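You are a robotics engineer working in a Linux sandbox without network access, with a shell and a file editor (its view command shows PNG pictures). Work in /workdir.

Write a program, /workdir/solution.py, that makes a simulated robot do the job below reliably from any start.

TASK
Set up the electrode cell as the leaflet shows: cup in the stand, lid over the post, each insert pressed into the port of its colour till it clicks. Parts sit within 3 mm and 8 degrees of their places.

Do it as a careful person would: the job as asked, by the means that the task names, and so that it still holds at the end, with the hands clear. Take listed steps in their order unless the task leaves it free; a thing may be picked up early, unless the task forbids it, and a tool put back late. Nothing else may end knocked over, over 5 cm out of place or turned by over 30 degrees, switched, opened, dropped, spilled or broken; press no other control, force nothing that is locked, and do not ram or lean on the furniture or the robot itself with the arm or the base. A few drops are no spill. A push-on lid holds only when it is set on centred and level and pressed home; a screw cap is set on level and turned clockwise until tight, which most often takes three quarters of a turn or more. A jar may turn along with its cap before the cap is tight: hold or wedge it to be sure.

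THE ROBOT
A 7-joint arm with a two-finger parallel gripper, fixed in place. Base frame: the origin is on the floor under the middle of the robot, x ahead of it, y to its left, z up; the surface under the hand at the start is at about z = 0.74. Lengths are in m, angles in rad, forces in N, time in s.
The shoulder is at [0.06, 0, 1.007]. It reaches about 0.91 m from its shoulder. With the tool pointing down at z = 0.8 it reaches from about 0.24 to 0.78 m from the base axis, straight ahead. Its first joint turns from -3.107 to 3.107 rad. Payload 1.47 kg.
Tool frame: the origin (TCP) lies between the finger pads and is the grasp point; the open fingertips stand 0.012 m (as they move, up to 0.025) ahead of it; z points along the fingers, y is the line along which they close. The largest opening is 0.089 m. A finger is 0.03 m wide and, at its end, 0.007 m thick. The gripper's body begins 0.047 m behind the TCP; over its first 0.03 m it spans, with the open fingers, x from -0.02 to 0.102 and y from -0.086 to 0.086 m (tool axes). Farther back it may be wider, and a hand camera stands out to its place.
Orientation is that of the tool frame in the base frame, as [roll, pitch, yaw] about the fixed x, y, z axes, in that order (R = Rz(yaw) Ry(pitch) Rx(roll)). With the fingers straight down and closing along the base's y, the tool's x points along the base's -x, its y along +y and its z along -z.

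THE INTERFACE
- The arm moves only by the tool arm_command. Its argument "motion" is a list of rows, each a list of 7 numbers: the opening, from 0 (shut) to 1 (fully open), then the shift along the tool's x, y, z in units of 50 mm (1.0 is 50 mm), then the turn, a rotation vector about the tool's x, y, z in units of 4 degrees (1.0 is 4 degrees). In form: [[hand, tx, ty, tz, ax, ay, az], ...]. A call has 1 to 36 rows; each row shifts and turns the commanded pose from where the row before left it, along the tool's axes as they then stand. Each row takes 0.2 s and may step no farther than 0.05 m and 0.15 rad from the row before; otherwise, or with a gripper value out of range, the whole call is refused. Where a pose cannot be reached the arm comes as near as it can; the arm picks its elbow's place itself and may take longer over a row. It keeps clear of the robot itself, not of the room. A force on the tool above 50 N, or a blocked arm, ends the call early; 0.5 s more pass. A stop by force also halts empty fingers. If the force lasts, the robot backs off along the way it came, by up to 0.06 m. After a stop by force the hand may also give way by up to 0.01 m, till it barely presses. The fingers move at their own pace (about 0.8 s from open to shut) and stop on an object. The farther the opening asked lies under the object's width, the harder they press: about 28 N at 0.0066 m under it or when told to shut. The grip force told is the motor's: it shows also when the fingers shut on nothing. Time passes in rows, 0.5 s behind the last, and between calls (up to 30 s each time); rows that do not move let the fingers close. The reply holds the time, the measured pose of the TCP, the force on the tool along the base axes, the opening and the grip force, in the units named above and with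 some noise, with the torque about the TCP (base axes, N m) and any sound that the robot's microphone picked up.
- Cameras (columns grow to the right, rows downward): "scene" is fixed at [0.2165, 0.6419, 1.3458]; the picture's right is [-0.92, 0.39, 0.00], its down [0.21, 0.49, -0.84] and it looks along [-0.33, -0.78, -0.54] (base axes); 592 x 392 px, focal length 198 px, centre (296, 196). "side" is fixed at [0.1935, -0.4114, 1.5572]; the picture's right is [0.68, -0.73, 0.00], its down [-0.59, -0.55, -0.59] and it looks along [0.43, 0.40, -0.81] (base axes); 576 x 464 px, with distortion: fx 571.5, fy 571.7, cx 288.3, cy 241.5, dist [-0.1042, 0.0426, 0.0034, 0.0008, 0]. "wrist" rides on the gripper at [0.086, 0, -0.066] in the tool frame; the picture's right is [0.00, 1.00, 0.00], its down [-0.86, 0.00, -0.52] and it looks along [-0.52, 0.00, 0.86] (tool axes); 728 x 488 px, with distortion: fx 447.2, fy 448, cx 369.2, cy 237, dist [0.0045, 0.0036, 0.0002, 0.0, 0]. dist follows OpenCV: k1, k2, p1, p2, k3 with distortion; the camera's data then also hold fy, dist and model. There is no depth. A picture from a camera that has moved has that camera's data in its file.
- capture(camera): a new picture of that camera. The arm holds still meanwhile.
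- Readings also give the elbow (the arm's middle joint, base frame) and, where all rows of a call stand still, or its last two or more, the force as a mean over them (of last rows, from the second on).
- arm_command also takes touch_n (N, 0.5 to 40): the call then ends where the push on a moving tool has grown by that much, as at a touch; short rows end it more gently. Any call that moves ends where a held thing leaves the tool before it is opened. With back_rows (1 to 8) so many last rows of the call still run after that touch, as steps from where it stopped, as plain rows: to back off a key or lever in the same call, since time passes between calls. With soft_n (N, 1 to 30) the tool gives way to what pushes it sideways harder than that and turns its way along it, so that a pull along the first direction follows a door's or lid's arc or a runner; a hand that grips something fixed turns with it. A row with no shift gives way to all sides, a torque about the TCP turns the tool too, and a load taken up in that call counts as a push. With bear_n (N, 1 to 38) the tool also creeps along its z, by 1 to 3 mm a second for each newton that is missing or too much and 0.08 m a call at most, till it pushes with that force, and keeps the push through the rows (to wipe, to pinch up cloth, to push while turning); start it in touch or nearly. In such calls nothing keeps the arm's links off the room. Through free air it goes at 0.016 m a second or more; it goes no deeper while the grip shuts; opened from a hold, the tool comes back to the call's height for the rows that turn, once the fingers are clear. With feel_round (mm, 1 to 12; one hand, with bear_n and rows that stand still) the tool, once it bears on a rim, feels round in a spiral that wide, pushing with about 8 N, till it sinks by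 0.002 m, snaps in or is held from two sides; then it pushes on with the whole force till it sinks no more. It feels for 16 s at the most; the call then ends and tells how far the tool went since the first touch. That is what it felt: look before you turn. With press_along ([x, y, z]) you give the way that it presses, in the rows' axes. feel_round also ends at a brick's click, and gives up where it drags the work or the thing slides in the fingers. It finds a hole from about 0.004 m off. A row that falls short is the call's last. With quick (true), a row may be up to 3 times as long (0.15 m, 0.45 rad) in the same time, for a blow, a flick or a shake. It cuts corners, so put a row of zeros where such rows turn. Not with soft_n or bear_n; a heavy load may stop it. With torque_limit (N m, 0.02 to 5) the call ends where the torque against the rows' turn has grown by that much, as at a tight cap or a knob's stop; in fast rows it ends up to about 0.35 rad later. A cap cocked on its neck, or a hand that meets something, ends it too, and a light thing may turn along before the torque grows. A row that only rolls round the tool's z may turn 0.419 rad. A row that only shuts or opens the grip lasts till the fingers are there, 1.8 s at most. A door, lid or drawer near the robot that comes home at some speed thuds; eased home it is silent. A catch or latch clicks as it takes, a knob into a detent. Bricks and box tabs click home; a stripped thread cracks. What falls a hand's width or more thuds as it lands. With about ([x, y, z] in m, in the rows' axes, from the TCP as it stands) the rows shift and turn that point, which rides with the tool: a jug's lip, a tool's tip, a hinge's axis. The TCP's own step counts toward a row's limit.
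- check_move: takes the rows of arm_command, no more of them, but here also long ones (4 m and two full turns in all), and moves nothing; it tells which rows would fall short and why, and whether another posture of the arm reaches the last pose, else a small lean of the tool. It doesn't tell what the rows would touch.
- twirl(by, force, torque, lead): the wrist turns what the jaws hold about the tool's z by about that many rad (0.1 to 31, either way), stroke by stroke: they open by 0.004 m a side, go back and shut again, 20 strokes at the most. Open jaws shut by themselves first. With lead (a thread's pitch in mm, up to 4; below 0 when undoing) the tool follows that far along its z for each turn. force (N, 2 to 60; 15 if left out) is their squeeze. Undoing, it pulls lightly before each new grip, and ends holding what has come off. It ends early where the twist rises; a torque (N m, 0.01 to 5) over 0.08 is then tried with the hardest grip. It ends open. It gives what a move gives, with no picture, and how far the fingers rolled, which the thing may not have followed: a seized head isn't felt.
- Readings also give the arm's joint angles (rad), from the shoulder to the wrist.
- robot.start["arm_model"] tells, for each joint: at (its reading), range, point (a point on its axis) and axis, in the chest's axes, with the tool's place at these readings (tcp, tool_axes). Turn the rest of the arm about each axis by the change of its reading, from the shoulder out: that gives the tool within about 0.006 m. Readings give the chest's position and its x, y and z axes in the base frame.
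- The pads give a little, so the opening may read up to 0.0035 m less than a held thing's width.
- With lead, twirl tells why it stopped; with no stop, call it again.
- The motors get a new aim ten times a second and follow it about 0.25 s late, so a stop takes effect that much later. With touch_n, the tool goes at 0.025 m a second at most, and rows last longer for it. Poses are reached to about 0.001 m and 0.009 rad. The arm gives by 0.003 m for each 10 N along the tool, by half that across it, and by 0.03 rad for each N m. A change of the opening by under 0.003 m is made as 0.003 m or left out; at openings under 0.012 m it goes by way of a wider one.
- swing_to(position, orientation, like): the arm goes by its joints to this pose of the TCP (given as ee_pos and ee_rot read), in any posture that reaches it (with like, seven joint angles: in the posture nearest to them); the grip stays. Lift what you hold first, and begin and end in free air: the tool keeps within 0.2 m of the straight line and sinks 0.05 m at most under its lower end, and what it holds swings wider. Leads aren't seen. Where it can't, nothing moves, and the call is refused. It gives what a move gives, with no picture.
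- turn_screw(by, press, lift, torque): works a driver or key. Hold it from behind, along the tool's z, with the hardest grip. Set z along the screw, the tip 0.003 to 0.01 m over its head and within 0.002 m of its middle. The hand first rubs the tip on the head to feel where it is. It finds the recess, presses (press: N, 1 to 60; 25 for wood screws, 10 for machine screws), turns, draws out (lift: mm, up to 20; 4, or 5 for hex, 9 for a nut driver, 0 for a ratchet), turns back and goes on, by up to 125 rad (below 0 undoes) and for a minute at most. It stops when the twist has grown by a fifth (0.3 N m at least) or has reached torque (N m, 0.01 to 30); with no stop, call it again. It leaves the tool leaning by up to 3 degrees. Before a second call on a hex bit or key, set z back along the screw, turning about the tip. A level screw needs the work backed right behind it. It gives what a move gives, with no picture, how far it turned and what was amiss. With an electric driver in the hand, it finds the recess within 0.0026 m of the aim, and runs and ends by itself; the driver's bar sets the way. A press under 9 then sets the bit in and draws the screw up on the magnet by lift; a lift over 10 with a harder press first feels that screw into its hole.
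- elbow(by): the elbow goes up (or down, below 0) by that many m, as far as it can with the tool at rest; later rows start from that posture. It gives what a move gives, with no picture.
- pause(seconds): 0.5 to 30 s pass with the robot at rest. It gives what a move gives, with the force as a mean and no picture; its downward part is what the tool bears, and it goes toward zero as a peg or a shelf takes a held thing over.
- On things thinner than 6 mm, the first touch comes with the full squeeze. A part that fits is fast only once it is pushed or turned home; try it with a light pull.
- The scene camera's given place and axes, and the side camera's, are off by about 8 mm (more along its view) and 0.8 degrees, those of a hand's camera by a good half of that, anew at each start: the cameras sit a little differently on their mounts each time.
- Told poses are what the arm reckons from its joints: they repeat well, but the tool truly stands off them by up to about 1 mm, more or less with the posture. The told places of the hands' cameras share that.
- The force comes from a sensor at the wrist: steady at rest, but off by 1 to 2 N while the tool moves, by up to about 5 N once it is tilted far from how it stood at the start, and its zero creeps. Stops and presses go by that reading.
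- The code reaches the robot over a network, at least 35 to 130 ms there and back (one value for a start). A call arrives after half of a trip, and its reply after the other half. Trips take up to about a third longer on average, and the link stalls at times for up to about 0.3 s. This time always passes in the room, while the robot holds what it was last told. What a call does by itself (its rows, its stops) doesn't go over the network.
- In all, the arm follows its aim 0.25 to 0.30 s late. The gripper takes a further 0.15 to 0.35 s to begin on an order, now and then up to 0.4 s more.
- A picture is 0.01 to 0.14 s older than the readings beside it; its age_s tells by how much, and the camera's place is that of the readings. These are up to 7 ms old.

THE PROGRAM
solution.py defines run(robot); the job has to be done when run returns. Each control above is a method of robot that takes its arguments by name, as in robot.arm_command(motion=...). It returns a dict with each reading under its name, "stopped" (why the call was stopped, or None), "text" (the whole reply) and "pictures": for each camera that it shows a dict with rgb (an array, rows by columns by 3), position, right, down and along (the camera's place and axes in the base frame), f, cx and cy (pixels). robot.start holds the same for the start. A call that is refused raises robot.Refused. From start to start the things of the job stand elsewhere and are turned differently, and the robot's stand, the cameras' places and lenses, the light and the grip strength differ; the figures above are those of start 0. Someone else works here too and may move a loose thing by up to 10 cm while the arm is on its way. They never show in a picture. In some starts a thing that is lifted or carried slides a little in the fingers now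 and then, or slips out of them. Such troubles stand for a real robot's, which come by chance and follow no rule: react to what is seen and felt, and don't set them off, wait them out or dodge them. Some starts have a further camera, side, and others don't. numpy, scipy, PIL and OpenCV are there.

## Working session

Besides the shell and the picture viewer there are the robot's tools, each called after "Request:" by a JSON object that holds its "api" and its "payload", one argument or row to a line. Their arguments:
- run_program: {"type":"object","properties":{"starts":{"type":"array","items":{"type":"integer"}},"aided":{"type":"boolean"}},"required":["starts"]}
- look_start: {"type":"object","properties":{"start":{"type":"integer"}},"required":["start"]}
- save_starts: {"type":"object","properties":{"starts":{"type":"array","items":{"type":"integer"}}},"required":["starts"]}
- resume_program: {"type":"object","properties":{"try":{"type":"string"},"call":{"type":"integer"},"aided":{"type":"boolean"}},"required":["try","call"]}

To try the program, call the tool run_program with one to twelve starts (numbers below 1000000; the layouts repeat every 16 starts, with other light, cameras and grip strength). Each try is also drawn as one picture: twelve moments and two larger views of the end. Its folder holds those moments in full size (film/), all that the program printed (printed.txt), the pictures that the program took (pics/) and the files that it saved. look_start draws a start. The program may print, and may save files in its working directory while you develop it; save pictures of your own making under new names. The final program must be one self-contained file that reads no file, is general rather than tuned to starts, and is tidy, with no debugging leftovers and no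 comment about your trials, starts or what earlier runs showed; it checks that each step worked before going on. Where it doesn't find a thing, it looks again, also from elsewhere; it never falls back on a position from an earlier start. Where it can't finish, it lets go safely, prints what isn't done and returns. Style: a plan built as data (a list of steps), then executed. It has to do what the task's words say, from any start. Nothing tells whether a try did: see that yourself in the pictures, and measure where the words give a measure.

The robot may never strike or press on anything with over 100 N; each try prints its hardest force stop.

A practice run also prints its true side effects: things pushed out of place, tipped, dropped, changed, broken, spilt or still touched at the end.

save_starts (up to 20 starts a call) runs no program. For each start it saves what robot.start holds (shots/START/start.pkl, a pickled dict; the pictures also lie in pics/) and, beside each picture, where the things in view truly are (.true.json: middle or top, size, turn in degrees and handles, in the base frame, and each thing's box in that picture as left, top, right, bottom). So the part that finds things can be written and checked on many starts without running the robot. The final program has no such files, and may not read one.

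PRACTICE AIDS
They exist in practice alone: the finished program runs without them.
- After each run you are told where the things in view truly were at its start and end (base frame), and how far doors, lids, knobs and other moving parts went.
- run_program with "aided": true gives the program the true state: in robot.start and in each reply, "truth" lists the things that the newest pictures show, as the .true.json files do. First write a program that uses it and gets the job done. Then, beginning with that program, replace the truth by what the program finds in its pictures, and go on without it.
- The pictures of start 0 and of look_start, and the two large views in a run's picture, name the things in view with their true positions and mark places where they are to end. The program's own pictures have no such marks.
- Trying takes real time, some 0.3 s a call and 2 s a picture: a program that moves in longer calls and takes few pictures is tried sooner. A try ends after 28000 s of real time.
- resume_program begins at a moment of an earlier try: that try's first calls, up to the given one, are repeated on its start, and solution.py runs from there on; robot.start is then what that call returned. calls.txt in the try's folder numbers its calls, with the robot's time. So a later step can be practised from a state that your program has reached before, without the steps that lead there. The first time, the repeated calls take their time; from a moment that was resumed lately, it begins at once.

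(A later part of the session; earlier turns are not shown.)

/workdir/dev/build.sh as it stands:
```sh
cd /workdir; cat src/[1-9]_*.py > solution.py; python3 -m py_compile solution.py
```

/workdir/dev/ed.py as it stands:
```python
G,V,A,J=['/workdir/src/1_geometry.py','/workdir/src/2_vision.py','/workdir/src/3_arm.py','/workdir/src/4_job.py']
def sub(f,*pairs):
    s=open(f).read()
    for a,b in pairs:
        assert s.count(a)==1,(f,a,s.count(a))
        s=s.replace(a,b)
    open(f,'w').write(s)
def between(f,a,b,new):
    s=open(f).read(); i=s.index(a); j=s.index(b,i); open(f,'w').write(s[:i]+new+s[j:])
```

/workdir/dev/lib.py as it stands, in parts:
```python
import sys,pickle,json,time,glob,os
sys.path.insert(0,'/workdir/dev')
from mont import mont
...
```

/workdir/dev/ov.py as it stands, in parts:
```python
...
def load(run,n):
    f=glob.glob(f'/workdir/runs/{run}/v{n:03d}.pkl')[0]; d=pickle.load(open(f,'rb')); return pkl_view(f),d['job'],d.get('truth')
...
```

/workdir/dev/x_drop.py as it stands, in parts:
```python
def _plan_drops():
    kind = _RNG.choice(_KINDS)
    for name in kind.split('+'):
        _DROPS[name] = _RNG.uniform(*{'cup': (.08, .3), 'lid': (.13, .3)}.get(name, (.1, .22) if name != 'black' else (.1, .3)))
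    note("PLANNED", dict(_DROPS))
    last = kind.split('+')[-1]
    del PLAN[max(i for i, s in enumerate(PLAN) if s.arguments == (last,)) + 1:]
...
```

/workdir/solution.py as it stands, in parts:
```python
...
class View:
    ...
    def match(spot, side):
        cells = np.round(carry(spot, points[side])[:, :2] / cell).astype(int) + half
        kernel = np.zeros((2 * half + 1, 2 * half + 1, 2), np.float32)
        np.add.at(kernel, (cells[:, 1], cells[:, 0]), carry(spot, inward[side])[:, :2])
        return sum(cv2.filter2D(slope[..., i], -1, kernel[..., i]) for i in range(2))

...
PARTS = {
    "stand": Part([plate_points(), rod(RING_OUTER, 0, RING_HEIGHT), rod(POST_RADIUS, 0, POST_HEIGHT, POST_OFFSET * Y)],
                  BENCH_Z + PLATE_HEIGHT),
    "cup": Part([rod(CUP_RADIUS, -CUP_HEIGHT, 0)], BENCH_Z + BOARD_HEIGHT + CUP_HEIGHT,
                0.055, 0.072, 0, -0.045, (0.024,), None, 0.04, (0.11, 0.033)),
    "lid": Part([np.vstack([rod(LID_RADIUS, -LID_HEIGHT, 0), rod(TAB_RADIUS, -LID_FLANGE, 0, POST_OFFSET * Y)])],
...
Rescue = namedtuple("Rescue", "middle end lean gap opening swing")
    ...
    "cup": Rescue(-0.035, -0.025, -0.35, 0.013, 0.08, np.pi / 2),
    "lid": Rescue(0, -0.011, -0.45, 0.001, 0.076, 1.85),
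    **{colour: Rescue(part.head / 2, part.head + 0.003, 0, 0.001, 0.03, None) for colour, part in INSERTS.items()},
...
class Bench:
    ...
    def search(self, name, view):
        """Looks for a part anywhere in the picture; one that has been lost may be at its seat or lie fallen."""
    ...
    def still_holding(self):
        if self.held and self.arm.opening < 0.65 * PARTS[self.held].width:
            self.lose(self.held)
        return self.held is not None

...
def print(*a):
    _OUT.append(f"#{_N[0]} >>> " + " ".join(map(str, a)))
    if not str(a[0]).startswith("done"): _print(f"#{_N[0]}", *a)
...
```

Request:
{"api": "resume_program", "payload": {
  "try": "029_start331",
  "call": 77,
  "aided": true
}}

```text
start 331: the program ran to its end; ended at 388 s after 108 calls; force stops 0; side effects: none; picture: runs/032_start331/film.png
truly, at the start (base frame, m): cell stand middle [0.641, 0.092, 0.797], turned -156.0 degrees; glass cell cup middle [0.59, 0.411, 0.783], turned -99.0 degrees; cell lid middle [0.537, 0.296, 0.753], turned 83.0 degrees; port stopper middle [0.598, -0.213, 0.816], turned -92.0 degrees; gas inlet tube middle [0.599, -0.177, 0.803], turned -92.0 degrees; counter electrode middle [0.6, -0.141, 0.812], turned -92.0 degrees; reference electrode middle [0.602, -0.105, 0.819], turned -92.0 degrees; working electrode middle [0.603, -0.069, 0.827], turned -92.0 degrees; electrode holder middle [0.6, -0.141, 0.778], turned -92.0 degrees
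truly, at the end (base frame, m): cell stand middle [0.641, 0.092, 0.797], turned -156.0 degrees; glass cell cup middle [0.638, 0.096, 0.797], turned -162.0 degrees; cell lid middle [0.643, 0.085, 0.834], turned -155.0 degrees; port stopper middle [0.598, -0.213, 0.816], turned -92.0 degrees; gas inlet tube middle [0.599, -0.177, 0.803], turned -92.0 degrees; counter electrode middle [0.6, -0.141, 0.812], turned -92.0 degrees; reference electrode middle [0.602, -0.105, 0.819], turned -92.0 degrees; working electrode middle [0.603, -0.069, 0.827], turned -92.0 degrees; cell leaflet middle [0.85, 0.119, 0.873], turned -95.0 degrees; electrode holder middle [0.6, -0.141, 0.778], turned -92.0 degrees; cell parts board middle [0.608, 0.334, 0.744], turned -87.0 degrees; blue scrub top middle [0.847, -0.282, 0.788], its own corners (two of the hem, then the upper outer ends) [[0.753, -0.291, 0.747], [0.857, -0.263, 0.746], [0.766, -0.412, 0.756], [0.778, -0.223, 0.745]], the middle of its top edge [0.957, -0.315, 0.749], 12% lying open
#33 lid over the post: the hand was stopped on its way: stopped in row 7: the held thing left the tool; the commanded pose is now the measured one
#57 lid over the post: the hand was stopped on its way: stopped in row 4: the held thing left the tool; the commanded pose is now the measured one
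```

```bash
cd /workdir; grep -v "^  \." runs/032_start331/notes.txt | grep -v "track\|search.*None" | cut -c1-190; grep -E "^  \.(1[0-9]|2[0-9]|3[0-3]|5[2-7]) " runs/032_start331/notes.txt | cut -c1-150
```

```text
#5 search lid [619.1 194.9 741.3] h99.5 z[0.011 -0.023] s0.99/202
#9 approach ['lid'] (0.07 -1.54 -1.92) 1.473 [619.3 194.9 775.5] h-80.6 z[-0.001 0.001] (0.13 -1.40 0.79) 1.417
#12 floor lid True 0.682 (-0.30 -0.10 0.70)
#15 load lid 0.840
#19 set down lid (1.14 0.20 0.51) (0.31 -0.001 0.50)
#28 approach ['lid'] (-0.93 0.99 0.49) 0.195 [417.8 210.2 767.1] h119.7 z[-0.214 0.378] (0.28 0.71 0.52) 0
#30 floor lid True -0.036 (-0.10 -0.40 0.70)
#33 >>> lid over the post: the hand was stopped on its way: stopped in row 7: the held thing left the tool; the commanded pose is now the measured one
#39 set down lid (0.044 0.07 -3.58) (0.17 2.89 0.46)
#46 search lid [409.5 217.2 741.1] h30.0 z[0.008 -0.002] s0.99/202
#51 approach ['lid'] (0.15 -0.66 -0.49) 0.311 [407.4 220.3 767.0] h120.0 z[-0.215 0.378] (0.29 0.70 0.51) 0
#53 floor lid True 0.343 (-0.70 -0.40 1.60)
#56 load lid 0.890
#57 >>> lid over the post: the hand was stopped on its way: stopped in row 4: the held thing left the tool; the commanded pose is now the measured one
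#61 search lid [417.7 207.0 741.4] h29.2 z[-0.017 0.017] s1.00/202
#65 approach ['lid'] (-0.50 1.01 -1.16) 1.442 [415.5 209.9 766.9] h119.0 z[-0.208 0.381] (0.28 0.70 0.51) 0
#67 floor lid True 0.007 (0.10 0.10 1.30)
#70 load lid 0.840
#76 set down lid (0.45 -0.73 0.44) (0.17 2.89 0.46)
#83 search lid [383.4 259.9 759.2] h-161.6 z[-0.015 -0.004] s0.99/346
#87 approach ['lid'] (1.53 -0.38 -1.32) 1.054 [383.0 259.5 765.3] h-71.7 z[-0.002 0.004] (0.31 -1.23 0.47) 0.131
#91 load lid 0.890
#92 hold lid moved (-0.16 0.007 -0.007) (0.15 -0.011 0.55) [-1.0 0.2 7.7] h89.3 z[0.004 -0.006] s0.98/298
#96 hold lid moved (-0.013 -0.048 0.048) (-0.038 0.05 0.008) [-1.0 0.2 7.6] h89.3 z[0.003 -0.007] s0.97/298
#96 approach ['stand', 'cup'] (0.39 -0.37 -0.27) 0.583 [637.8 97.7 851.0] h-66.1 z[-0.008 0.000] (0.13 -1.82 0.94) 0.133
#98 lower (0.41 -0.030 0.77) True
#104 lower (0.51 -0.030 0.57) (-0.06 0.17 8.77)
#108 in place lid True (-0.30 -0.45 0.68) (-0.13 -0.050 0.13)
#108 >>> done: lid over the post
  .10 t157.0 arm_c 3  p[0.6194, 0.1946, 0.8256] F[0.09, 0.15, -0.23] w0.076 g0.1 j7 -1.222 
  .11 t158.6 arm_c 3  p[0.6194, 0.1946, 0.8256] F[0.06, 0.11, -0.36] w0.068 g0.1 j7 -1.222 
  .12 t163.3 arm_c 24 ['touch_n=3'] p[0.6199, 0.1953, 0.7715] F[-0.3, -0.1, 0.7] w0.068 g0.4 j7 -1.196 {'stopped in row 20': 'the force on the tool ch
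  .13 t164.6 arm_c 3  p[0.6197, 0.1952, 0.7761] F[-0.28, 0.05, -0.11] w0.068 g0.2 j7 -1.197 
  .14 t167.0 arm_c 3  p[0.6198, 0.1949, 0.7759] F[0.07, 0.03, -0.08] w0.048 g27.6 j7 -1.203 
  .15 t169.1 arm_c 7  p[0.6196, 0.195, 0.8161] F[-0.1, -0.12, -0.95] w0.048 g27.7 j7 -1.222 
  .16 t170.9 arm_c 6  p[0.6198, 0.1954, 0.9157] F[-0.11, -0.09, -0.58] w0.048 g27.4 j7 -1.264 
  .17 t174.0 arm_c 12  p[0.4196, 0.2061, 0.9149] F[-0.32, 0.16, -1.09] w0.048 g28.0 j7 -0.059 
  .18 t179.8 arm_c 26 ['touch_n=8'] p[0.4196, 0.2066, 0.7949] F[0.03, -0.15, -0.88] w0.048 g28.2 j7 0.08 
  .19 t182.2 arm_c 13 ['touch_n=3'] p[0.4202, 0.2068, 0.7757] F[0.0, 0.0, -0.3] w0.048 g27.8 j7 0.127 {'stopped in row 9': 'the force on the tool chan
  .20 t183.5 arm_c 3  p[0.42, 0.2067, 0.7757] F[0.17, 0.18, -0.39] w0.048 g27.8 j7 0.127 
  .21 t185.3 arm_c 3  p[0.42, 0.2067, 0.7757] F[0.02, 0.05, -0.34] w0.076 g0.0 j7 0.127 
  .22 t187.8 arm_c 9  p[0.4199, 0.2064, 0.8365] F[-0.24, 0.04, -0.12] w0.076 g0.0 j7 0.021 
  .23 t189.0 arm_c 3  p[0.4198, 0.2063, 0.8363] F[-0.23, 0.05, -0.22] w0.076 g0.1 j7 0.021 
  .24 t190.9 arm_c 6  p[0.4183, 0.2064, 0.9567] F[-0.47, -0.27, 0.34] w0.076 g0.1 j7 -0.068 
  .25 t192.2 arm_c 3  p[0.4207, 0.2062, 0.9564] F[-0.05, -0.28, -0.08] w0.076 g0.0 j7 -0.068 
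  .26 t195.9 arm_c 15  p[0.4186, 0.2098, 0.9626] F[-0.13, -0.1, -0.39] w0.076 g0.0 j7 1.108 
  .27 t202.8 arm_c 31 ['touch_n=8'] p[0.4187, 0.2092, 0.8166] F[0.31, 0.08, -0.2] w0.076 g0.0 j7 0.965 
  .29 t204.2 arm_c 3  p[0.4177, 0.2097, 0.8168] F[0.09, 0.11, -0.17] w0.076 g0.1 j7 0.965 
  .30 t208.9 arm_c 24 ['touch_n=3'] p[0.4178, 0.2095, 0.762] F[-0.1, -0.4, 0.7] w0.076 g0.2 j7 0.901 {'stopped in row 20': 'the force on the tool chan
  .31 t210.2 arm_c 3  p[0.4179, 0.2097, 0.7671] F[-0.03, -0.12, -0.17] w0.076 g0.1 j7 0.908 
  .32 t212.0 arm_c 3  p[0.418, 0.2097, 0.7672] F[0.02, -0.16, -0.11] w0.058 g27.9 j7 0.908 
  .33 t214.2 arm_c 7  p[0.4179, 0.2094, 0.807] F[-0.31, -0.21, -0.37] w0.04 g2.5 j7 0.953 {'stopped in row 7': 'the held thing left the tool; the comm
  .52 t263.8 arm_c 3  p[0.4075, 0.2204, 0.8173] F[-0.11, -0.06, -0.12] w0.076 g0.0 j7 0.934 
  .53 t268.5 arm_c 24 ['touch_n=3'] p[0.407, 0.2197, 0.7623] F[-0.7, -0.4, 1.6] w0.076 g0.5 j7 0.806 {'stopped in row 20': 'the force on the tool chan
  .54 t269.8 arm_c 3  p[0.4075, 0.2208, 0.7673] F[0.0, -0.04, -0.08] w0.076 g0.1 j7 0.822 
  .55 t271.9 arm_c 3  p[0.4075, 0.2208, 0.7674] F[0.11, -0.08, -0.09] w0.058 g27.1 j7 0.824 
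  .56 t274.0 arm_c 7  p[0.4076, 0.2202, 0.8072] F[0.03, -0.04, -0.97] w0.058 g27.9 j7 0.913 
  .57 t275.6 arm_c 9  p[0.4072, 0.2201, 0.8878] F[-0.1, -0.2, -0.1] w0.006 g0.4 j7 1.072 {'stopped in row 4': 'the held thing left the tool; the comma
```

```bash
cd /workdir; python3 - <<'E'
import sys; sys.path.insert(0,'/workdir/dev')
from ed import *
sub(J,('''        if self.held and self.arm.opening < 0.65 * PARTS[self.held].width:
''','''        if self.held and (self.arm.opening < 0.75 * PARTS[self.held].width or self.arm.reading["finger_force"] < 8):
'''),
('"lid": Rescue(0, -0.011,','"lid": Rescue(0, -0.007,'))
E
python3 - <<'E'
# grip force and width while holding, over the earlier runs
import re,glob,collections,numpy as np
g=collections.defaultdict(list)
for f in glob.glob('/workdir/runs/0[123]*/notes.txt'):
    last=None
    for l in open(f):
        m=re.search(r" w(\S+) g(\S+) ",l) if l.startswith('  .') else None
        if m: last=(float(m.group(1)),float(m.group(2)))
        m=re.match(r"#\d+ hold (\w+) ",l)
        if m and last: g[m.group(1)].append(last)
for k,v in g.items(): v=np.array(v); print(k,len(v),v.min(0),v.max(0))
E
sh dev/build.sh; cat dev/x_drop.py >> solution.py; echo "_KINDS=['black','black','lid+black']" >> solution.py; sed -i "s/else (.1, .3)))/else (.05, .5)))/" solution.py; tail -11 solution.py
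```

```text
cup 343 [ 0.0542 26.    ] [ 0.055 28.4  ]
lid 259 [ 0.0575 26.4   ] [ 0.0581 28.4   ]
black 212 [1.27e-02 2.72e+01] [1.33e-02 2.86e+01]
yellow 103 [1.27e-02 2.69e+01] [1.30e-02 2.86e+01]
red 97 [1.27e-02 2.71e+01] [1.30e-02 2.86e+01]
blue 74 [1.27e-02 2.70e+01] [1.32e-02 2.90e+01]
green 101 [1.27e-02 2.72e+01] [1.30e-02 2.88e+01]
        _pickle.dump(_LOG, open("log.pkl", "wb")); open("notes.txt", "w").write("\n".join(_OUT) + "\n")

def _plan_drops():
    kind = _RNG.choice(_KINDS)
    for name in kind.split('+'):
        _DROPS[name] = _RNG.uniform(*{'cup': (.08, .3), 'lid': (.13, .3)}.get(name, (.1, .22) if name != 'black' else (.05, .5)))
    note("PLANNED", dict(_DROPS))
    last = kind.split('+')[-1]
    del PLAN[max(i for i, s in enumerate(PLAN) if s.arguments == (last,)) + 1:]
def _dev_run(robot): _plan_drops(); _run(robot)
_KINDS=['black','black','lid+black']
```

Request:
{"api": "run_program", "payload": {
  "starts": [350,351,352,353,354,355,356,357,358,359,360,361],
  "aided": true
}}

```text
start 350: the program ran to its end; ended at 339 s after 184 calls; force stops 0; side effects: none; picture: runs/033_start350/film.png
truly, at the start (base frame, m): cell stand middle [0.691, 0.036, 0.797], turned -144.0 degrees; glass cell cup middle [0.779, 0.202, 0.781], turned -5.0 degrees; cell lid middle [0.646, 0.194, 0.755], turned -171.0 degrees; port stopper middle [0.699, -0.259, 0.816], turned -105.0 degrees; gas inlet tube middle [0.708, -0.224, 0.803], turned -105.0 degrees; counter electrode middle [0.718, -0.189, 0.812], turned -105.0 degrees; reference electrode middle [0.727, -0.155, 0.819], turned -105.0 degrees; working electrode middle [0.737, -0.12, 0.827], turned -105.0 degrees; electrode holder middle [0.718, -0.189, 0.778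], turned -105.0 degrees
truly, at the end (base frame, m): cell stand middle [0.691, 0.036, 0.797], turned -144.0 degrees; glass cell cup middle [0.687, 0.039, 0.797], turned -38.0 degrees; cell lid middle [0.694, 0.03, 0.834], turned -143.0 degrees; port stopper middle [0.677, 0.052, 0.844], turned 49.0 degrees; gas inlet tube middle [0.708, -0.224, 0.803], turned -105.0 degrees; counter electrode middle [0.718, -0.189, 0.812], turned -105.0 degrees; reference electrode middle [0.727, -0.155, 0.819], turned -105.0 degrees; working electrode middle [0.737, -0.12, 0.827], turned -105.0 degrees; cell parts board middle [0.716, 0.24, 0.744], turned -96.0 degrees; electrode holder middle [0.718, -0.189, 0.778], turned -105.0 degrees; cell leaflet middle [0.962, 0.109, 0.873], turned -92.0 degrees
#103 black insert in its port: the hand was stopped on its way: DROP left the tool

start 351: the program ran to its end; ended at 390 s after 214 calls; force stops 0; side effects: none; picture: runs/033_start351/film.png
truly, at the start (base frame, m): cell stand middle [0.651, 0.041, 0.797], turned -2.0 degrees; glass cell cup middle [0.659, 0.327, 0.783], turned 14.0 degrees; cell lid middle [0.654, 0.231, 0.757], turned 165.0 degrees; port stopper middle [0.66, -0.281, 0.816], turned -84.0 degrees; gas inlet tube middle [0.656, -0.245, 0.803], turned -84.0 degrees; counter electrode middle [0.652, -0.209, 0.812], turned -84.0 degrees; reference electrode middle [0.649, -0.173, 0.819], turned -84.0 degrees; working electrode middle [0.645, -0.137, 0.827], turned -84.0 degrees
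truly, at the end (base frame, m): cell stand middle [0.651, 0.041, 0.797], turned -2.0 degrees; glass cell cup middle [0.65, 0.035, 0.797], turned 42.0 degrees; cell lid middle [0.651, 0.048, 0.834], turned -4.0 degrees; port stopper middle [0.649, 0.02, 0.844], turned -166.0 degrees; gas inlet tube middle [0.656, -0.245, 0.803], turned -84.0 degrees; counter electrode middle [0.652, -0.209, 0.812], turned -84.0 degrees; reference electrode middle [0.649, -0.173, 0.819], turned -84.0 degrees; working electrode middle [0.645, -0.137, 0.827], turned -84.0 degrees; cell leaflet middle [0.892, 0.071, 0.873], turned -95.0 degrees; electrode holder middle [0.652, -0.209, 0.778], turned -84.0 degrees; cell parts board middle [0.674, 0.275, 0.744], turned -106.0 degrees; blue scrub top middle [0.897, -0.332, 0.788], its own corners (two of the hem, then the upper outer ends) [[0.803, -0.341, 0.747], [0.907, -0.313, 0.746], [0.816, -0.462, 0.756], [0.828, -0.273, 0.745]], the middle of its top edge [1.007, -0.365, 0.749], 12% lying open
#88 lid over the post: the hand was stopped on its way: DROP left the tool
#131 black insert in its port: the hand was stopped on its way: DROP left the tool

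start 352: the program ran to its end; ended at 339 s after 183 calls; force stops 0; side effects: none; picture: runs/033_start352/film.png
truly, at the start (base frame, m): cell stand middle [0.562, -0.027, 0.797], turned 176.0 degrees; glass cell cup middle [0.573, 0.269, 0.783], turned 103.0 degrees; cell lid middle [0.598, 0.128, 0.757], turned -105.0 degrees; port stopper middle [0.583, -0.34, 0.816], turned -98.0 degrees; gas inlet tube middle [0.588, -0.304, 0.803], turned -98.0 degrees; counter electrode middle [0.593, -0.269, 0.812], turned -98.0 degrees; reference electrode middle [0.598, -0.233, 0.819], turned -98.0 degrees; working electrode middle [0.602, -0.197, 0.827], turned -98.0 degrees; electrode holder middle [0.593, -0.269, 0.778], turned -98.0 degrees
truly, at the end (base frame, m): cell stand middle [0.562, -0.027, 0.797], turned 176.0 degrees; glass cell cup middle [0.562, -0.023, 0.797], turned 163.0 degrees; cell lid middle [0.561, -0.035, 0.834], turned 177.0 degrees; port stopper middle [0.562, -0.007, 0.844], turned 112.0 degrees; gas inlet tube middle [0.588, -0.304, 0.803], turned -98.0 degrees; counter electrode middle [0.593, -0.268, 0.812], turned -98.0 degrees; reference electrode middle [0.597, -0.233, 0.819], turned -98.0 degrees; working electrode middle [0.602, -0.197, 0.827], turned -98.0 degrees; cell leaflet middle [0.808, 0.031, 0.873], turned -90.0 degrees; cell parts board middle [0.61, 0.218, 0.744], turned -79.0 degrees; electrode holder middle [0.593, -0.268, 0.778], turned -98.0 degrees
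#102 black insert in its port: the hand was stopped on its way: DROP left the tool

start 353: the program ran to its end; ended at 1085 s after 501 calls; force stops 0; side effects: none; picture: runs/033_start353/film.png
truly, at the start (base frame, m): cell stand middle [0.611, 0.097, 0.797], turned -114.0 degrees; glass cell cup middle [0.516, 0.414, 0.781], turned -31.0 degrees; cell lid middle [0.521, 0.249, 0.757], turned -29.0 degrees; port stopper middle [0.579, -0.233, 0.816], turned -96.0 degrees; gas inlet tube middle [0.583, -0.197, 0.803], turned -96.0 degrees; counter electrode middle [0.587, -0.162, 0.812], turned -96.0 degrees; reference electrode middle [0.591, -0.126, 0.819], turned -96.0 degrees; working electrode middle [0.595, -0.09, 0.827], turned -96.0 degrees; electrode holder middle [0.587, -0.162, 0.778], turned -96.0 degrees; cell parts board middle [0.544, 0.31, 0.744], turned -73.0 degrees; cell leaflet middle [0.816, 0.146, 0.873], turned -89.0 degrees
truly, at the end (base frame, m): cell stand middle [0.611, 0.097, 0.797], turned -114.0 degrees; glass cell cup middle [0.639, 0.559, 0.768], turned 91.0 degrees; cell lid middle [0.517, 0.251, 0.757], turned -36.0 degrees; port stopper middle [0.579, -0.233, 0.816], turned -96.0 degrees; gas inlet tube middle [0.583, -0.197, 0.803], turned -96.0 degrees; counter electrode middle [0.587, -0.162, 0.812], turned -96.0 degrees; reference electrode middle [0.591, -0.126, 0.819], turned -96.0 degrees; working electrode middle [0.595, -0.09, 0.827], turned -96.0 degrees; electrode holder middle [0.587, -0.162, 0.778], turned -96.0 degrees
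#45 cup in the stand: the hand was stopped on its way: stopped in row 9: the held thing left the tool; the commanded pose is now the measured one
#96 cup in the stand: the cup was not found
#146 cup in the stand: the cup was not found
#198 cup in the stand: the cup was not found
#248 cup in the stand: the cup was not found
#299 cup in the stand: the cup was not found
#349 cup in the stand: the cup was not found
#399 cup in the stand: the cup was not found
#450 cup in the stand: the cup was not found
#501 cup in the stand: the cup was not found
#501 not done: cup in the stand; lid over the post; black insert in its port; black insert clicked home

start 354: the program ran to its end; ended at 374 s after 198 calls; force stops 0; side effects: none; picture: runs/033_start354/film.png
truly, at the start (base frame, m): cell stand middle [0.561, 0.141, 0.797], turned 9.0 degrees; glass cell cup middle [0.585, 0.444, 0.783], turned 18.0 degrees; cell lid middle [0.618, 0.287, 0.757], turned -86.0 degrees; port stopper middle [0.568, -0.184, 0.816], turned -75.0 degrees; gas inlet tube middle [0.559, -0.149, 0.803], turned -75.0 degrees; counter electrode middle [0.55, -0.115, 0.812], turned -75.0 degrees; reference electrode middle [0.541, -0.08, 0.819], turned -75.0 degrees; working electrode middle [0.532, -0.045, 0.827], turned -75.0 degrees; electrode holder middle [0.55, -0.115, 0.778], turned -75.0 degrees; cell leaflet middle [0.817, 0.213, 0.873], turned -97.0 degrees; cell parts board middle [0.56, 0.359, 0.744], turned -88.0 degrees
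truly, at the end (base frame, m): cell stand middle [0.48, 0.171, 0.797], turned 13.0 degrees; glass cell cup middle [0.481, 0.166, 0.797], turned 78.0 degrees; cell lid middle [0.478, 0.179, 0.834], turned 13.0 degrees; port stopper middle [0.485, 0.151, 0.844], turned -116.0 degrees; gas inlet tube middle [0.559, -0.149, 0.803], turned -76.0 degrees; counter electrode middle [0.55, -0.115, 0.812], turned -75.0 degrees; reference electrode middle [0.541, -0.08, 0.819], turned -76.0 degrees; working electrode middle [0.532, -0.045, 0.827], turned -76.0 degrees; cell parts board middle [0.56, 0.359, 0.744], turned -88.0 degrees; electrode holder middle [0.55, -0.115, 0.778], turned -76.0 degrees; cell leaflet middle [0.817, 0.213, 0.873], turned -97.0 degrees
#106 black insert in its port: the hand was stopped on its way: DROP left the tool

start 355: the program ran to its end; ended at 336 s after 191 calls; force stops 0; side effects: none; picture: runs/033_start355/film.png
truly, at the start (base frame, m): cell stand middle [0.707, -0.06, 0.797], turned 36.0 degrees; glass cell cup middle [0.707, 0.201, 0.783], turned -11.0 degrees; cell lid middle [0.6, 0.236, 0.755], turned 72.0 degrees; port stopper middle [0.645, -0.363, 0.816], turned -82.0 degrees; gas inlet tube middle [0.64, -0.328, 0.803], turned -82.0 degrees; counter electrode middle [0.635, -0.292, 0.812], turned -82.0 degrees; reference electrode middle [0.63, -0.256, 0.819], turned -82.0 degrees; working electrode middle [0.625, -0.221, 0.827], turned -82.0 degrees; electrode holder middle [0.635, -0.292, 0.778], turned -82.0 degrees
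truly, at the end (base frame, m): cell stand middle [0.707, -0.06, 0.797], turned 36.0 degrees; glass cell cup middle [0.71, -0.064, 0.797], turned -57.0 degrees; cell lid middle [0.703, -0.054, 0.834], turned 37.0 degrees; port stopper middle [0.719, -0.076, 0.844], turned -52.0 degrees; gas inlet tube middle [0.64, -0.328, 0.803], turned -82.0 degrees; counter electrode middle [0.635, -0.292, 0.812], turned -82.0 degrees; reference electrode middle [0.63, -0.257, 0.819], turned -82.0 degrees; working electrode middle [0.625, -0.221, 0.827], turned -82.0 degrees; cell leaflet middle [0.912, -0.002, 0.873], turned -90.0 degrees; electrode holder middle [0.635, -0.292, 0.778], turned -82.0 degrees; cell parts board middle [0.659, 0.17, 0.744], turned -96.0 degrees; blue scrub top middle [0.897, -0.432, 0.788], its own corners (two of the hem, then the upper outer ends) [[0.803, -0.441, 0.747], [0.907, -0.413, 0.746], [0.816, -0.562, 0.756], [0.828, -0.373, 0.745]], the middle of its top edge [1.007, -0.465, 0.749], 12% lying open; laundry basket middle [0.905, -0.455, 0.785], turned -90.0 degrees
#104 black insert in its port: the hand was stopped on its way: DROP left the tool

start 356: the program ran to its end; ended at 365 s after 201 calls; force stops 0; side effects: none; picture: runs/033_start356/film.png
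truly, at the start (base frame, m): cell stand middle [0.719, 0.06, 0.797], turned -117.0 degrees; glass cell cup middle [0.643, 0.311, 0.783], turned -131.0 degrees; cell lid middle [0.635, 0.205, 0.757], turned 100.0 degrees; port stopper middle [0.619, -0.276, 0.816], turned -102.0 degrees; gas inlet tube middle [0.627, -0.24, 0.803], turned -102.0 degrees; counter electrode middle [0.634, -0.205, 0.812], turned -102.0 degrees; reference electrode middle [0.642, -0.17, 0.819], turned -102.0 degrees; working electrode middle [0.65, -0.135, 0.826], turned -102.0 degrees; cell parts board middle [0.659, 0.272, 0.744], turned -89.0 degrees
truly, at the end (base frame, m): cell stand middle [0.719, 0.06, 0.797], turned -117.0 degrees; glass cell cup middle [0.714, 0.062, 0.797], turned -133.0 degrees; cell lid middle [0.726, 0.056, 0.834], turned -118.0 degrees; port stopper middle [0.701, 0.07, 0.844], turned -120.0 degrees; gas inlet tube middle [0.627, -0.24, 0.803], turned -102.0 degrees; counter electrode middle [0.634, -0.205, 0.812], turned -102.0 degrees; reference electrode middle [0.642, -0.17, 0.819], turned -102.0 degrees; working electrode middle [0.65, -0.135, 0.827], turned -102.0 degrees; cell leaflet middle [0.92, 0.039, 0.873], turned -92.0 degrees; cell parts board middle [0.659, 0.272, 0.744], turned -89.0 degrees; electrode holder middle [0.634, -0.205, 0.778], turned -102.0 degrees
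#115 black insert in its port: the hand was stopped on its way: DROP left the tool

start 357: the program ran to its end; ended at 504 s after 282 calls; force stops 0; side effects: none; picture: runs/033_start357/film.png
truly, at the start (base frame, m): cell stand middle [0.68, -0.026, 0.797], turned -92.0 degrees; glass cell cup middle [0.68, 0.292, 0.78], turned 8.0 degrees; cell lid middle [0.65, 0.124, 0.757], turned 1.0 degrees; port stopper middle [0.689, -0.31, 0.816], turned -80.0 degrees; gas inlet tube middle [0.683, -0.274, 0.803], turned -80.0 degrees; counter electrode middle [0.676, -0.239, 0.812], turned -80.0 degrees; reference electrode middle [0.67, -0.203, 0.819], turned -80.0 degrees; working electrode middle [0.663, -0.168, 0.827], turned -80.0 degrees
truly, at the end (base frame, m): cell stand middle [0.68, -0.026, 0.797], turned -92.0 degrees; glass cell cup middle [0.675, -0.025, 0.797], turned 8.0 degrees; cell lid middle [0.687, -0.026, 0.834], turned -93.0 degrees; port stopper middle [0.659, -0.024, 0.844], turned 59.0 degrees; gas inlet tube middle [0.683, -0.274, 0.803], turned -80.0 degrees; counter electrode middle [0.676, -0.239, 0.812], turned -80.0 degrees; reference electrode middle [0.67, -0.203, 0.819], turned -80.0 degrees; working electrode middle [0.663, -0.168, 0.827], turned -80.0 degrees; cell leaflet middle [0.882, 0.09, 0.873], turned -90.0 degrees; electrode holder middle [0.676, -0.239, 0.778], turned -80.0 degrees; cell parts board middle [0.628, 0.194, 0.744], turned -77.0 degrees; blue scrub top middle [0.897, -0.382, 0.788], its own corners (two of the hem, then the upper outer ends) [[0.803, -0.391, 0.747], [0.907, -0.363, 0.746], [0.816, -0.512, 0.756], [0.828, -0.323, 0.745]], the middle of its top edge [1.007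, -0.415, 0.749], 12% lying open
#82 lid over the post: the hand was stopped on its way: DROP left the tool
#124 black insert in its port: the hand was stopped on its way: DROP left the tool
#162 black insert clicked home: the black insert did not click
#168 black insert clicked home: the black insert did not click
#174 black insert clicked home: the black insert did not click
#180 black insert clicked home: the black insert did not click
#186 black insert clicked home: the black insert did not click
#192 black insert clicked home: the black insert did not click
#198 black insert clicked home: the black insert did not click

start 358: the program ran to its end; ended at 452 s after 256 calls; force stops 0; side effects: none; picture: runs/033_start358/film.png
truly, at the start (base frame, m): cell stand middle [0.616, 0.096, 0.797], turned -156.0 degrees; glass cell cup middle [0.621, 0.368, 0.783], turned 9.0 degrees; cell lid middle [0.61, 0.249, 0.757], turned -93.0 degrees; port stopper middle [0.651, -0.232, 0.816], turned -98.0 degrees; gas inlet tube middle [0.656, -0.196, 0.803], turned -98.0 degrees; counter electrode middle [0.661, -0.161, 0.812], turned -98.0 degrees; reference electrode middle [0.666, -0.125, 0.819], turned -98.0 degrees; working electrode middle [0.672, -0.09, 0.827], turned -98.0 degrees; electrode holder middle [0.661, -0.161, 0.778], turned -98.0 degrees
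truly, at the end (base frame, m): cell stand middle [0.616, 0.096, 0.797], turned -156.0 degrees; glass cell cup middle [0.613, 0.101, 0.797], turned -23.0 degrees; cell lid middle [0.619, 0.089, 0.834], turned -154.0 degrees; port stopper middle [0.607, 0.114, 0.844], turned 80.0 degrees; gas inlet tube middle [0.656, -0.196, 0.803], turned -98.0 degrees; counter electrode middle [0.661, -0.161, 0.812], turned -98.0 degrees; reference electrode middle [0.666, -0.125, 0.819], turned -98.0 degrees; working electrode middle [0.672, -0.09, 0.827], turned -98.0 degrees; cell parts board middle [0.612, 0.291, 0.744], turned -93.0 degrees; cell leaflet middle [0.839, 0.207, 0.873], turned -95.0 degrees; electrode holder middle [0.661, -0.161, 0.778], turned -98.0 degrees
#91 lid over the post: the hand was stopped on its way: DROP left the tool
#130 black insert in its port: the hand was stopped on its way: DROP left the tool
#167 black insert clicked home: the black insert did not click
#173 black insert clicked home: the black insert did not click
#179 black insert clicked home: the black insert did not click

start 359: the program ran to its end; ended at 1073 s after 500 calls; force stops 0; side effects: none; picture: runs/033_start359/film.png
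truly, at the start (base frame, m): cell stand middle [0.676, 0.168, 0.797], turned 76.0 degrees; glass cell cup middle [0.653, 0.424, 0.783], turned 60.0 degrees; cell lid middle [0.555, 0.398, 0.757], turned -17.0 degrees; port stopper middle [0.627, -0.152, 0.816], turned -80.0 degrees; gas inlet tube middle [0.621, -0.117, 0.803], turned -80.0 degrees; counter electrode middle [0.615, -0.081, 0.812], turned -80.0 degrees; reference electrode middle [0.609, -0.046, 0.819], turned -80.0 degrees; working electrode middle [0.602, -0.01, 0.827], turned -80.0 degrees; electrode holder middle [0.615, -0.081, 0.778], turned -80.0 degrees
truly, at the end (base frame, m): cell stand middle [0.676, 0.168, 0.797], turned 76.0 degrees; glass cell cup middle [0.758, 0.345, 0.767], turned -167.0 degrees; cell lid middle [0.555, 0.398, 0.757], turned -17.0 degrees; port stopper middle [0.627, -0.152, 0.816], turned -80.0 degrees; gas inlet tube middle [0.621, -0.117, 0.803], turned -80.0 degrees; counter electrode middle [0.615, -0.081, 0.812], turned -80.0 degrees; reference electrode middle [0.609, -0.046, 0.819], turned -80.0 degrees; working electrode middle [0.602, -0.01, 0.827], turned -80.0 degrees
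#45 cup in the stand: the hand was stopped on its way: stopped in row 5: the held thing left the tool; the commanded pose is now the measured one
#95 cup in the stand: the cup was not found
#146 cup in the stand: the cup was not found
#196 cup in the stand: the cup was not found
#248 cup in the stand: the cup was not found
#299 cup in the stand: the cup was not found
#350 cup in the stand: the cup was not found
#400 cup in the stand: the cup was not found
#450 cup in the stand: the cup was not found
#500 cup in the stand: the cup was not found
#500 not done: cup in the stand; lid over the post; black insert in its port; black insert clicked home

start 360: the program ran to its end; ended at 350 s after 184 calls; force stops 0; side effects: none; picture: runs/033_start360/film.png
truly, at the start (base frame, m): cell stand middle [0.561, -0.007, 0.797], turned 115.0 degrees; glass cell cup middle [0.536, 0.253, 0.78], turned 65.0 degrees; cell lid middle [0.649, 0.245, 0.757], turned -31.0 degrees; port stopper middle [0.583, -0.296, 0.816], turned -89.0 degrees; gas inlet tube middle [0.583, -0.26, 0.803], turned -89.0 degrees; counter electrode middle [0.582, -0.224, 0.812], turned -89.0 degrees; reference electrode middle [0.582, -0.188, 0.819], turned -89.0 degrees; working electrode middle [0.582, -0.152, 0.827], turned -89.0 degrees; electrode holder middle [0.582, -0.224, 0.778], turned -89.0 degrees
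truly, at the end (base frame, m): cell stand middle [0.561, -0.007, 0.797], turned 115.0 degrees; glass cell cup middle [0.564, -0.005, 0.797], turned 70.0 degrees; cell lid middle [0.553, -0.01, 0.834], turned 116.0 degrees; port stopper middle [0.578, 0.003, 0.844], turned 63.0 degrees; gas inlet tube middle [0.582, -0.26, 0.803], turned -90.0 degrees; counter electrode middle [0.582, -0.224, 0.812], turned -90.0 degrees; reference electrode middle [0.582, -0.188, 0.819], turned -90.0 degrees; working electrode middle [0.582, -0.152, 0.827], turned -90.0 degrees; cell leaflet middle [0.832, 0.057, 0.873], turned -91.0 degrees; electrode holder middle [0.582, -0.224, 0.778], turned -90.0 degrees; cell parts board middle [0.61, 0.21, 0.744], turned -90.0 degrees
#106 black insert in its port: the hand was stopped on its way: DROP left the tool

start 361: the program ran to its end; ended at 499 s after 255 calls; force stops 0; side effects: none; picture: runs/033_start361/film.png
truly, at the start (base frame, m): cell stand middle [0.604, 0.017, 0.797], turned -91.0 degrees; glass cell cup middle [0.663, 0.363, 0.783], turned 66.0 degrees; cell lid middle [0.651, 0.196, 0.758], turned -44.0 degrees; port stopper middle [0.647, -0.28, 0.816], turned -102.0 degrees; gas inlet tube middle [0.654, -0.245, 0.803], turned -102.0 degrees; counter electrode middle [0.662, -0.209, 0.812], turned -102.0 degrees; reference electrode middle [0.669, -0.174, 0.819], turned -102.0 degrees; working electrode middle [0.677, -0.139, 0.826], turned -102.0 degrees; electrode holder middle [0.662, -0.209, 0.778], turned -102.0 degrees
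truly, at the end (base frame, m): cell stand middle [0.604, 0.017, 0.797], turned -91.0 degrees; glass cell cup middle [0.599, 0.017, 0.797], turned 66.0 degrees; cell lid middle [0.611, 0.017, 0.834], turned -91.0 degrees; port stopper middle [0.583, 0.017, 0.844], turned -162.0 degrees; gas inlet tube middle [0.654, -0.245, 0.803], turned -102.0 degrees; counter electrode middle [0.662, -0.209, 0.812], turned -102.0 degrees; reference electrode middle [0.669, -0.174, 0.819], turned -102.0 degrees; working electrode middle [0.676, -0.139, 0.827], turned -102.0 degrees; electrode holder middle [0.662, -0.21, 0.778], turned -102.0 degrees; cell leaflet middle [0.899, 0.034, 0.873], turned -86.0 degrees; cell parts board middle [0.631, 0.293, 0.744], turned -95.0 degrees
#81 lid over the post: the hand was stopped on its way: DROP left the tool
#94 lid over the post: the hand met something on its way to the lid
#177 black insert in its port: the hand was stopped on its way: DROP left the tool
```

```bash
cd /workdir; ls runs/033_start353/v0[4-9]*.pkl | tr '\n' ' '; python3 - <<'E'
import glob,pickle,cv2,numpy as np
for run,out in (('033_start353','/tmp/a.png'),('033_start359','/tmp/b.png')):
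    ims=[]
    for f in sorted(glob.glob(f'/workdir/runs/{run}/v*.pkl')):
        n=int(f[-7:-4])
        if 45<n<97:
            d=pickle.load(open(f,'rb')); im=cv2.imdecode(d['rgb'],1)[:,:,::-1].copy(); cv2.putText(im,str(n),(5,32),0,1.1,(0,0,255),2)
            ims.append(cv2.resize(im,None,fx=.5,fy=.5,interpolation=cv2.INTER_AREA))
    ims=ims[:16]
    while len(ims)%4: ims.append(np.zeros_like(ims[0]))
    cv2.imwrite(out,np.vstack([np.hstack(ims[i:i+4]) for i in range(0,len(ims),4)]))
E
grep -n -A60 "^def cup_silhouette" src/2_vision.py | head -30; grep -n -A45 "^def glimpse_lying_cups" src/2_vision.py
```

```text
runs/033_start353/v043.pkl runs/033_start353/v049.pkl runs/033_start353/v052.pkl runs/033_start353/v055.pkl runs/033_start353/v058.pkl runs/033_start353/v061.pkl runs/033_start353/v064.pkl runs/033_start353/v067.pkl runs/033_start353/v070.pkl runs/033_start353/v073.pkl runs/033_start353/v076.pkl runs/033_start353/v079.pkl runs/033_start353/v082.pkl runs/033_start353/v085.pkl runs/033_start353/v088.pkl runs/033_start353/v091.pkl runs/033_start353/v096.pkl 218:def cup_silhouette(eye):
219-    rim, base = circle(-0.001 * UP, CUP_RADIUS, DARKER, 40), circle(-CUP_HEIGHT * UP, CUP_WALL, DARKER, 40)
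220-    return np.vstack([rim[facing(rim, eye) * eye[2] < 0], base[facing(base, eye) * (eye[2] + CUP_HEIGHT) > 0],
221-                      cup_flanks(eye)])
222-
223-
224-def fallen_outline(name, eye):
225-    if name not in INSERTS:
226-        return lid_outline(eye) if name == "lid" else cup_silhouette(eye)
227-    part, change = INSERTS[name], EITHER if name in COLOURS else BRIGHTER
228-    stem = flanks(0 * UP, part.stem_radius, -min(part.stem - 0.001, 0.04), -0.004, eye, change, 12)
229-    if name not in COLOURS:
230-        tip = circle(-part.stem * UP, part.stem_radius, change, 24)
231-        stem = np.vstack([stem, tip[facing(tip, eye) * (eye[2] + part.stem) > 0]])
232-    return np.vstack([passing(head_outline(name, eye, 16), eye, -0.015, 0, part.stem_radius + 0.001),
233-                      passing(stem, eye, 0, part.head, HEAD_RADIUS)])
234-
235-
236-# ---------------------------------------------------------------- fitting outlines to edges
237-
238-def find_edges(view, outline, frame, reach):
239-    """Looks across each visible edge point, reach pixels each way, for the picture's own edge."""
240-    rows = outline(carry(inverse(frame), view.camera[:3, 3]))
241-    pixels = view.project(carry(frame, rows[:, :3]))
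242-    visible = view.sees(pixels)
243-    rows, pixels = rows[visible], pixels[visible]
244-    if not len(rows):
245-        return np.zeros((0, 3)), np.zeros((0, 2)), np.zeros((0, 2)), np.zeros(0, bool)
246-    along = view.project(carry(frame, rows[:, :3] + 1e-4 * rows[:, 6:9])) - pixels
247-    across = view.project(carry(frame, rows[:, :3] + 1e-4 * rows[:, 3:6])) - pixels
470:def glimpse_lying_cups(view, floor):
471-    """The poses in which the cup may lie on its side, rated by its silhouette and the bright line of its rim."""
472-    frame, glimpses = pose(CUP_HEIGHT / 2 * X, lying("cup")[:3, :3]), []
473-    rim = (CUP_RADIUS + CUP_BORE) / 2 * spoke(np.arange(60) * np.pi / 30) - 0.001 * UP
474-    for spot in match_sides(view, floor + CUP_RADIUS, frame, cup_flanks(-X), 6):
475-        scale, trials = view.scale_at(spot[:3, 3]), []
476-        kernel = np.ones((2 * int(0.003 * scale) + 3,) * 2, np.uint8)
477-        ridge = cv2.dilate(cv2.morphologyEx(view.image.mean(2), cv2.MORPH_TOPHAT, kernel), None)
478-        for along, end in itertools.product(np.arange(-2, 3) * 0.007, (0, np.pi)):
479-            guess = spot @ pose(along * X) @ spun(end) @ frame
480-            seen = fit([view], cup_silhouette, guess, ROLLED, (8, 6), slack=0.002 * scale)
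481-            pixels = view.project(carry(seen.frame, rim[None])).astype(np.float32)
482-            lit = np.mean(cv2.remap(ridge, pixels, None, cv2.INTER_LINEAR) > 8)
483-            trials.append(seen._replace(support=(seen.support + lit) / 2))
484-        glimpses.append(best_of(trials, 0.62, 70))
485-    return list(filter(None, glimpses))
486-
487-
488-def calibrate(views, lids):
489-    """Fits the camera's place on the hand so that all these views show one and the same lid."""
490-    mount, marks = views[0].mount, np.array([port(colour)[:3, 3] for colour in INSERTS] + [POST_OFFSET * Y])
491-    pixels = [view.project(carry(lid, marks)) for view, lid in zip(views, lids)]
492-
493-    def misfit(v):
494-        points, seat = carry(nudged(lids[-1], v[:6]), marks), mount.seat @ nudged(np.eye(4), v[6:])
495-        return np.concatenate([(view.project(points, view.tool @ seat) - seen).ravel()
496-                               for view, seen in zip(views, pixels)])
497-
498-    value = np.zeros(12)
499-    for noise in (20, 5, 1):
500-        value = robust_solve(misfit, value, np.concatenate([FREE, MOUNT_SPREAD]), noise)
501-    mount.seat = mount.seat @ nudged(np.eye(4), value[6:])
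502-    return fit(views, lid_outline, nudged(lids[-1], value[:6]), FREE, (3, 2), mount)
```

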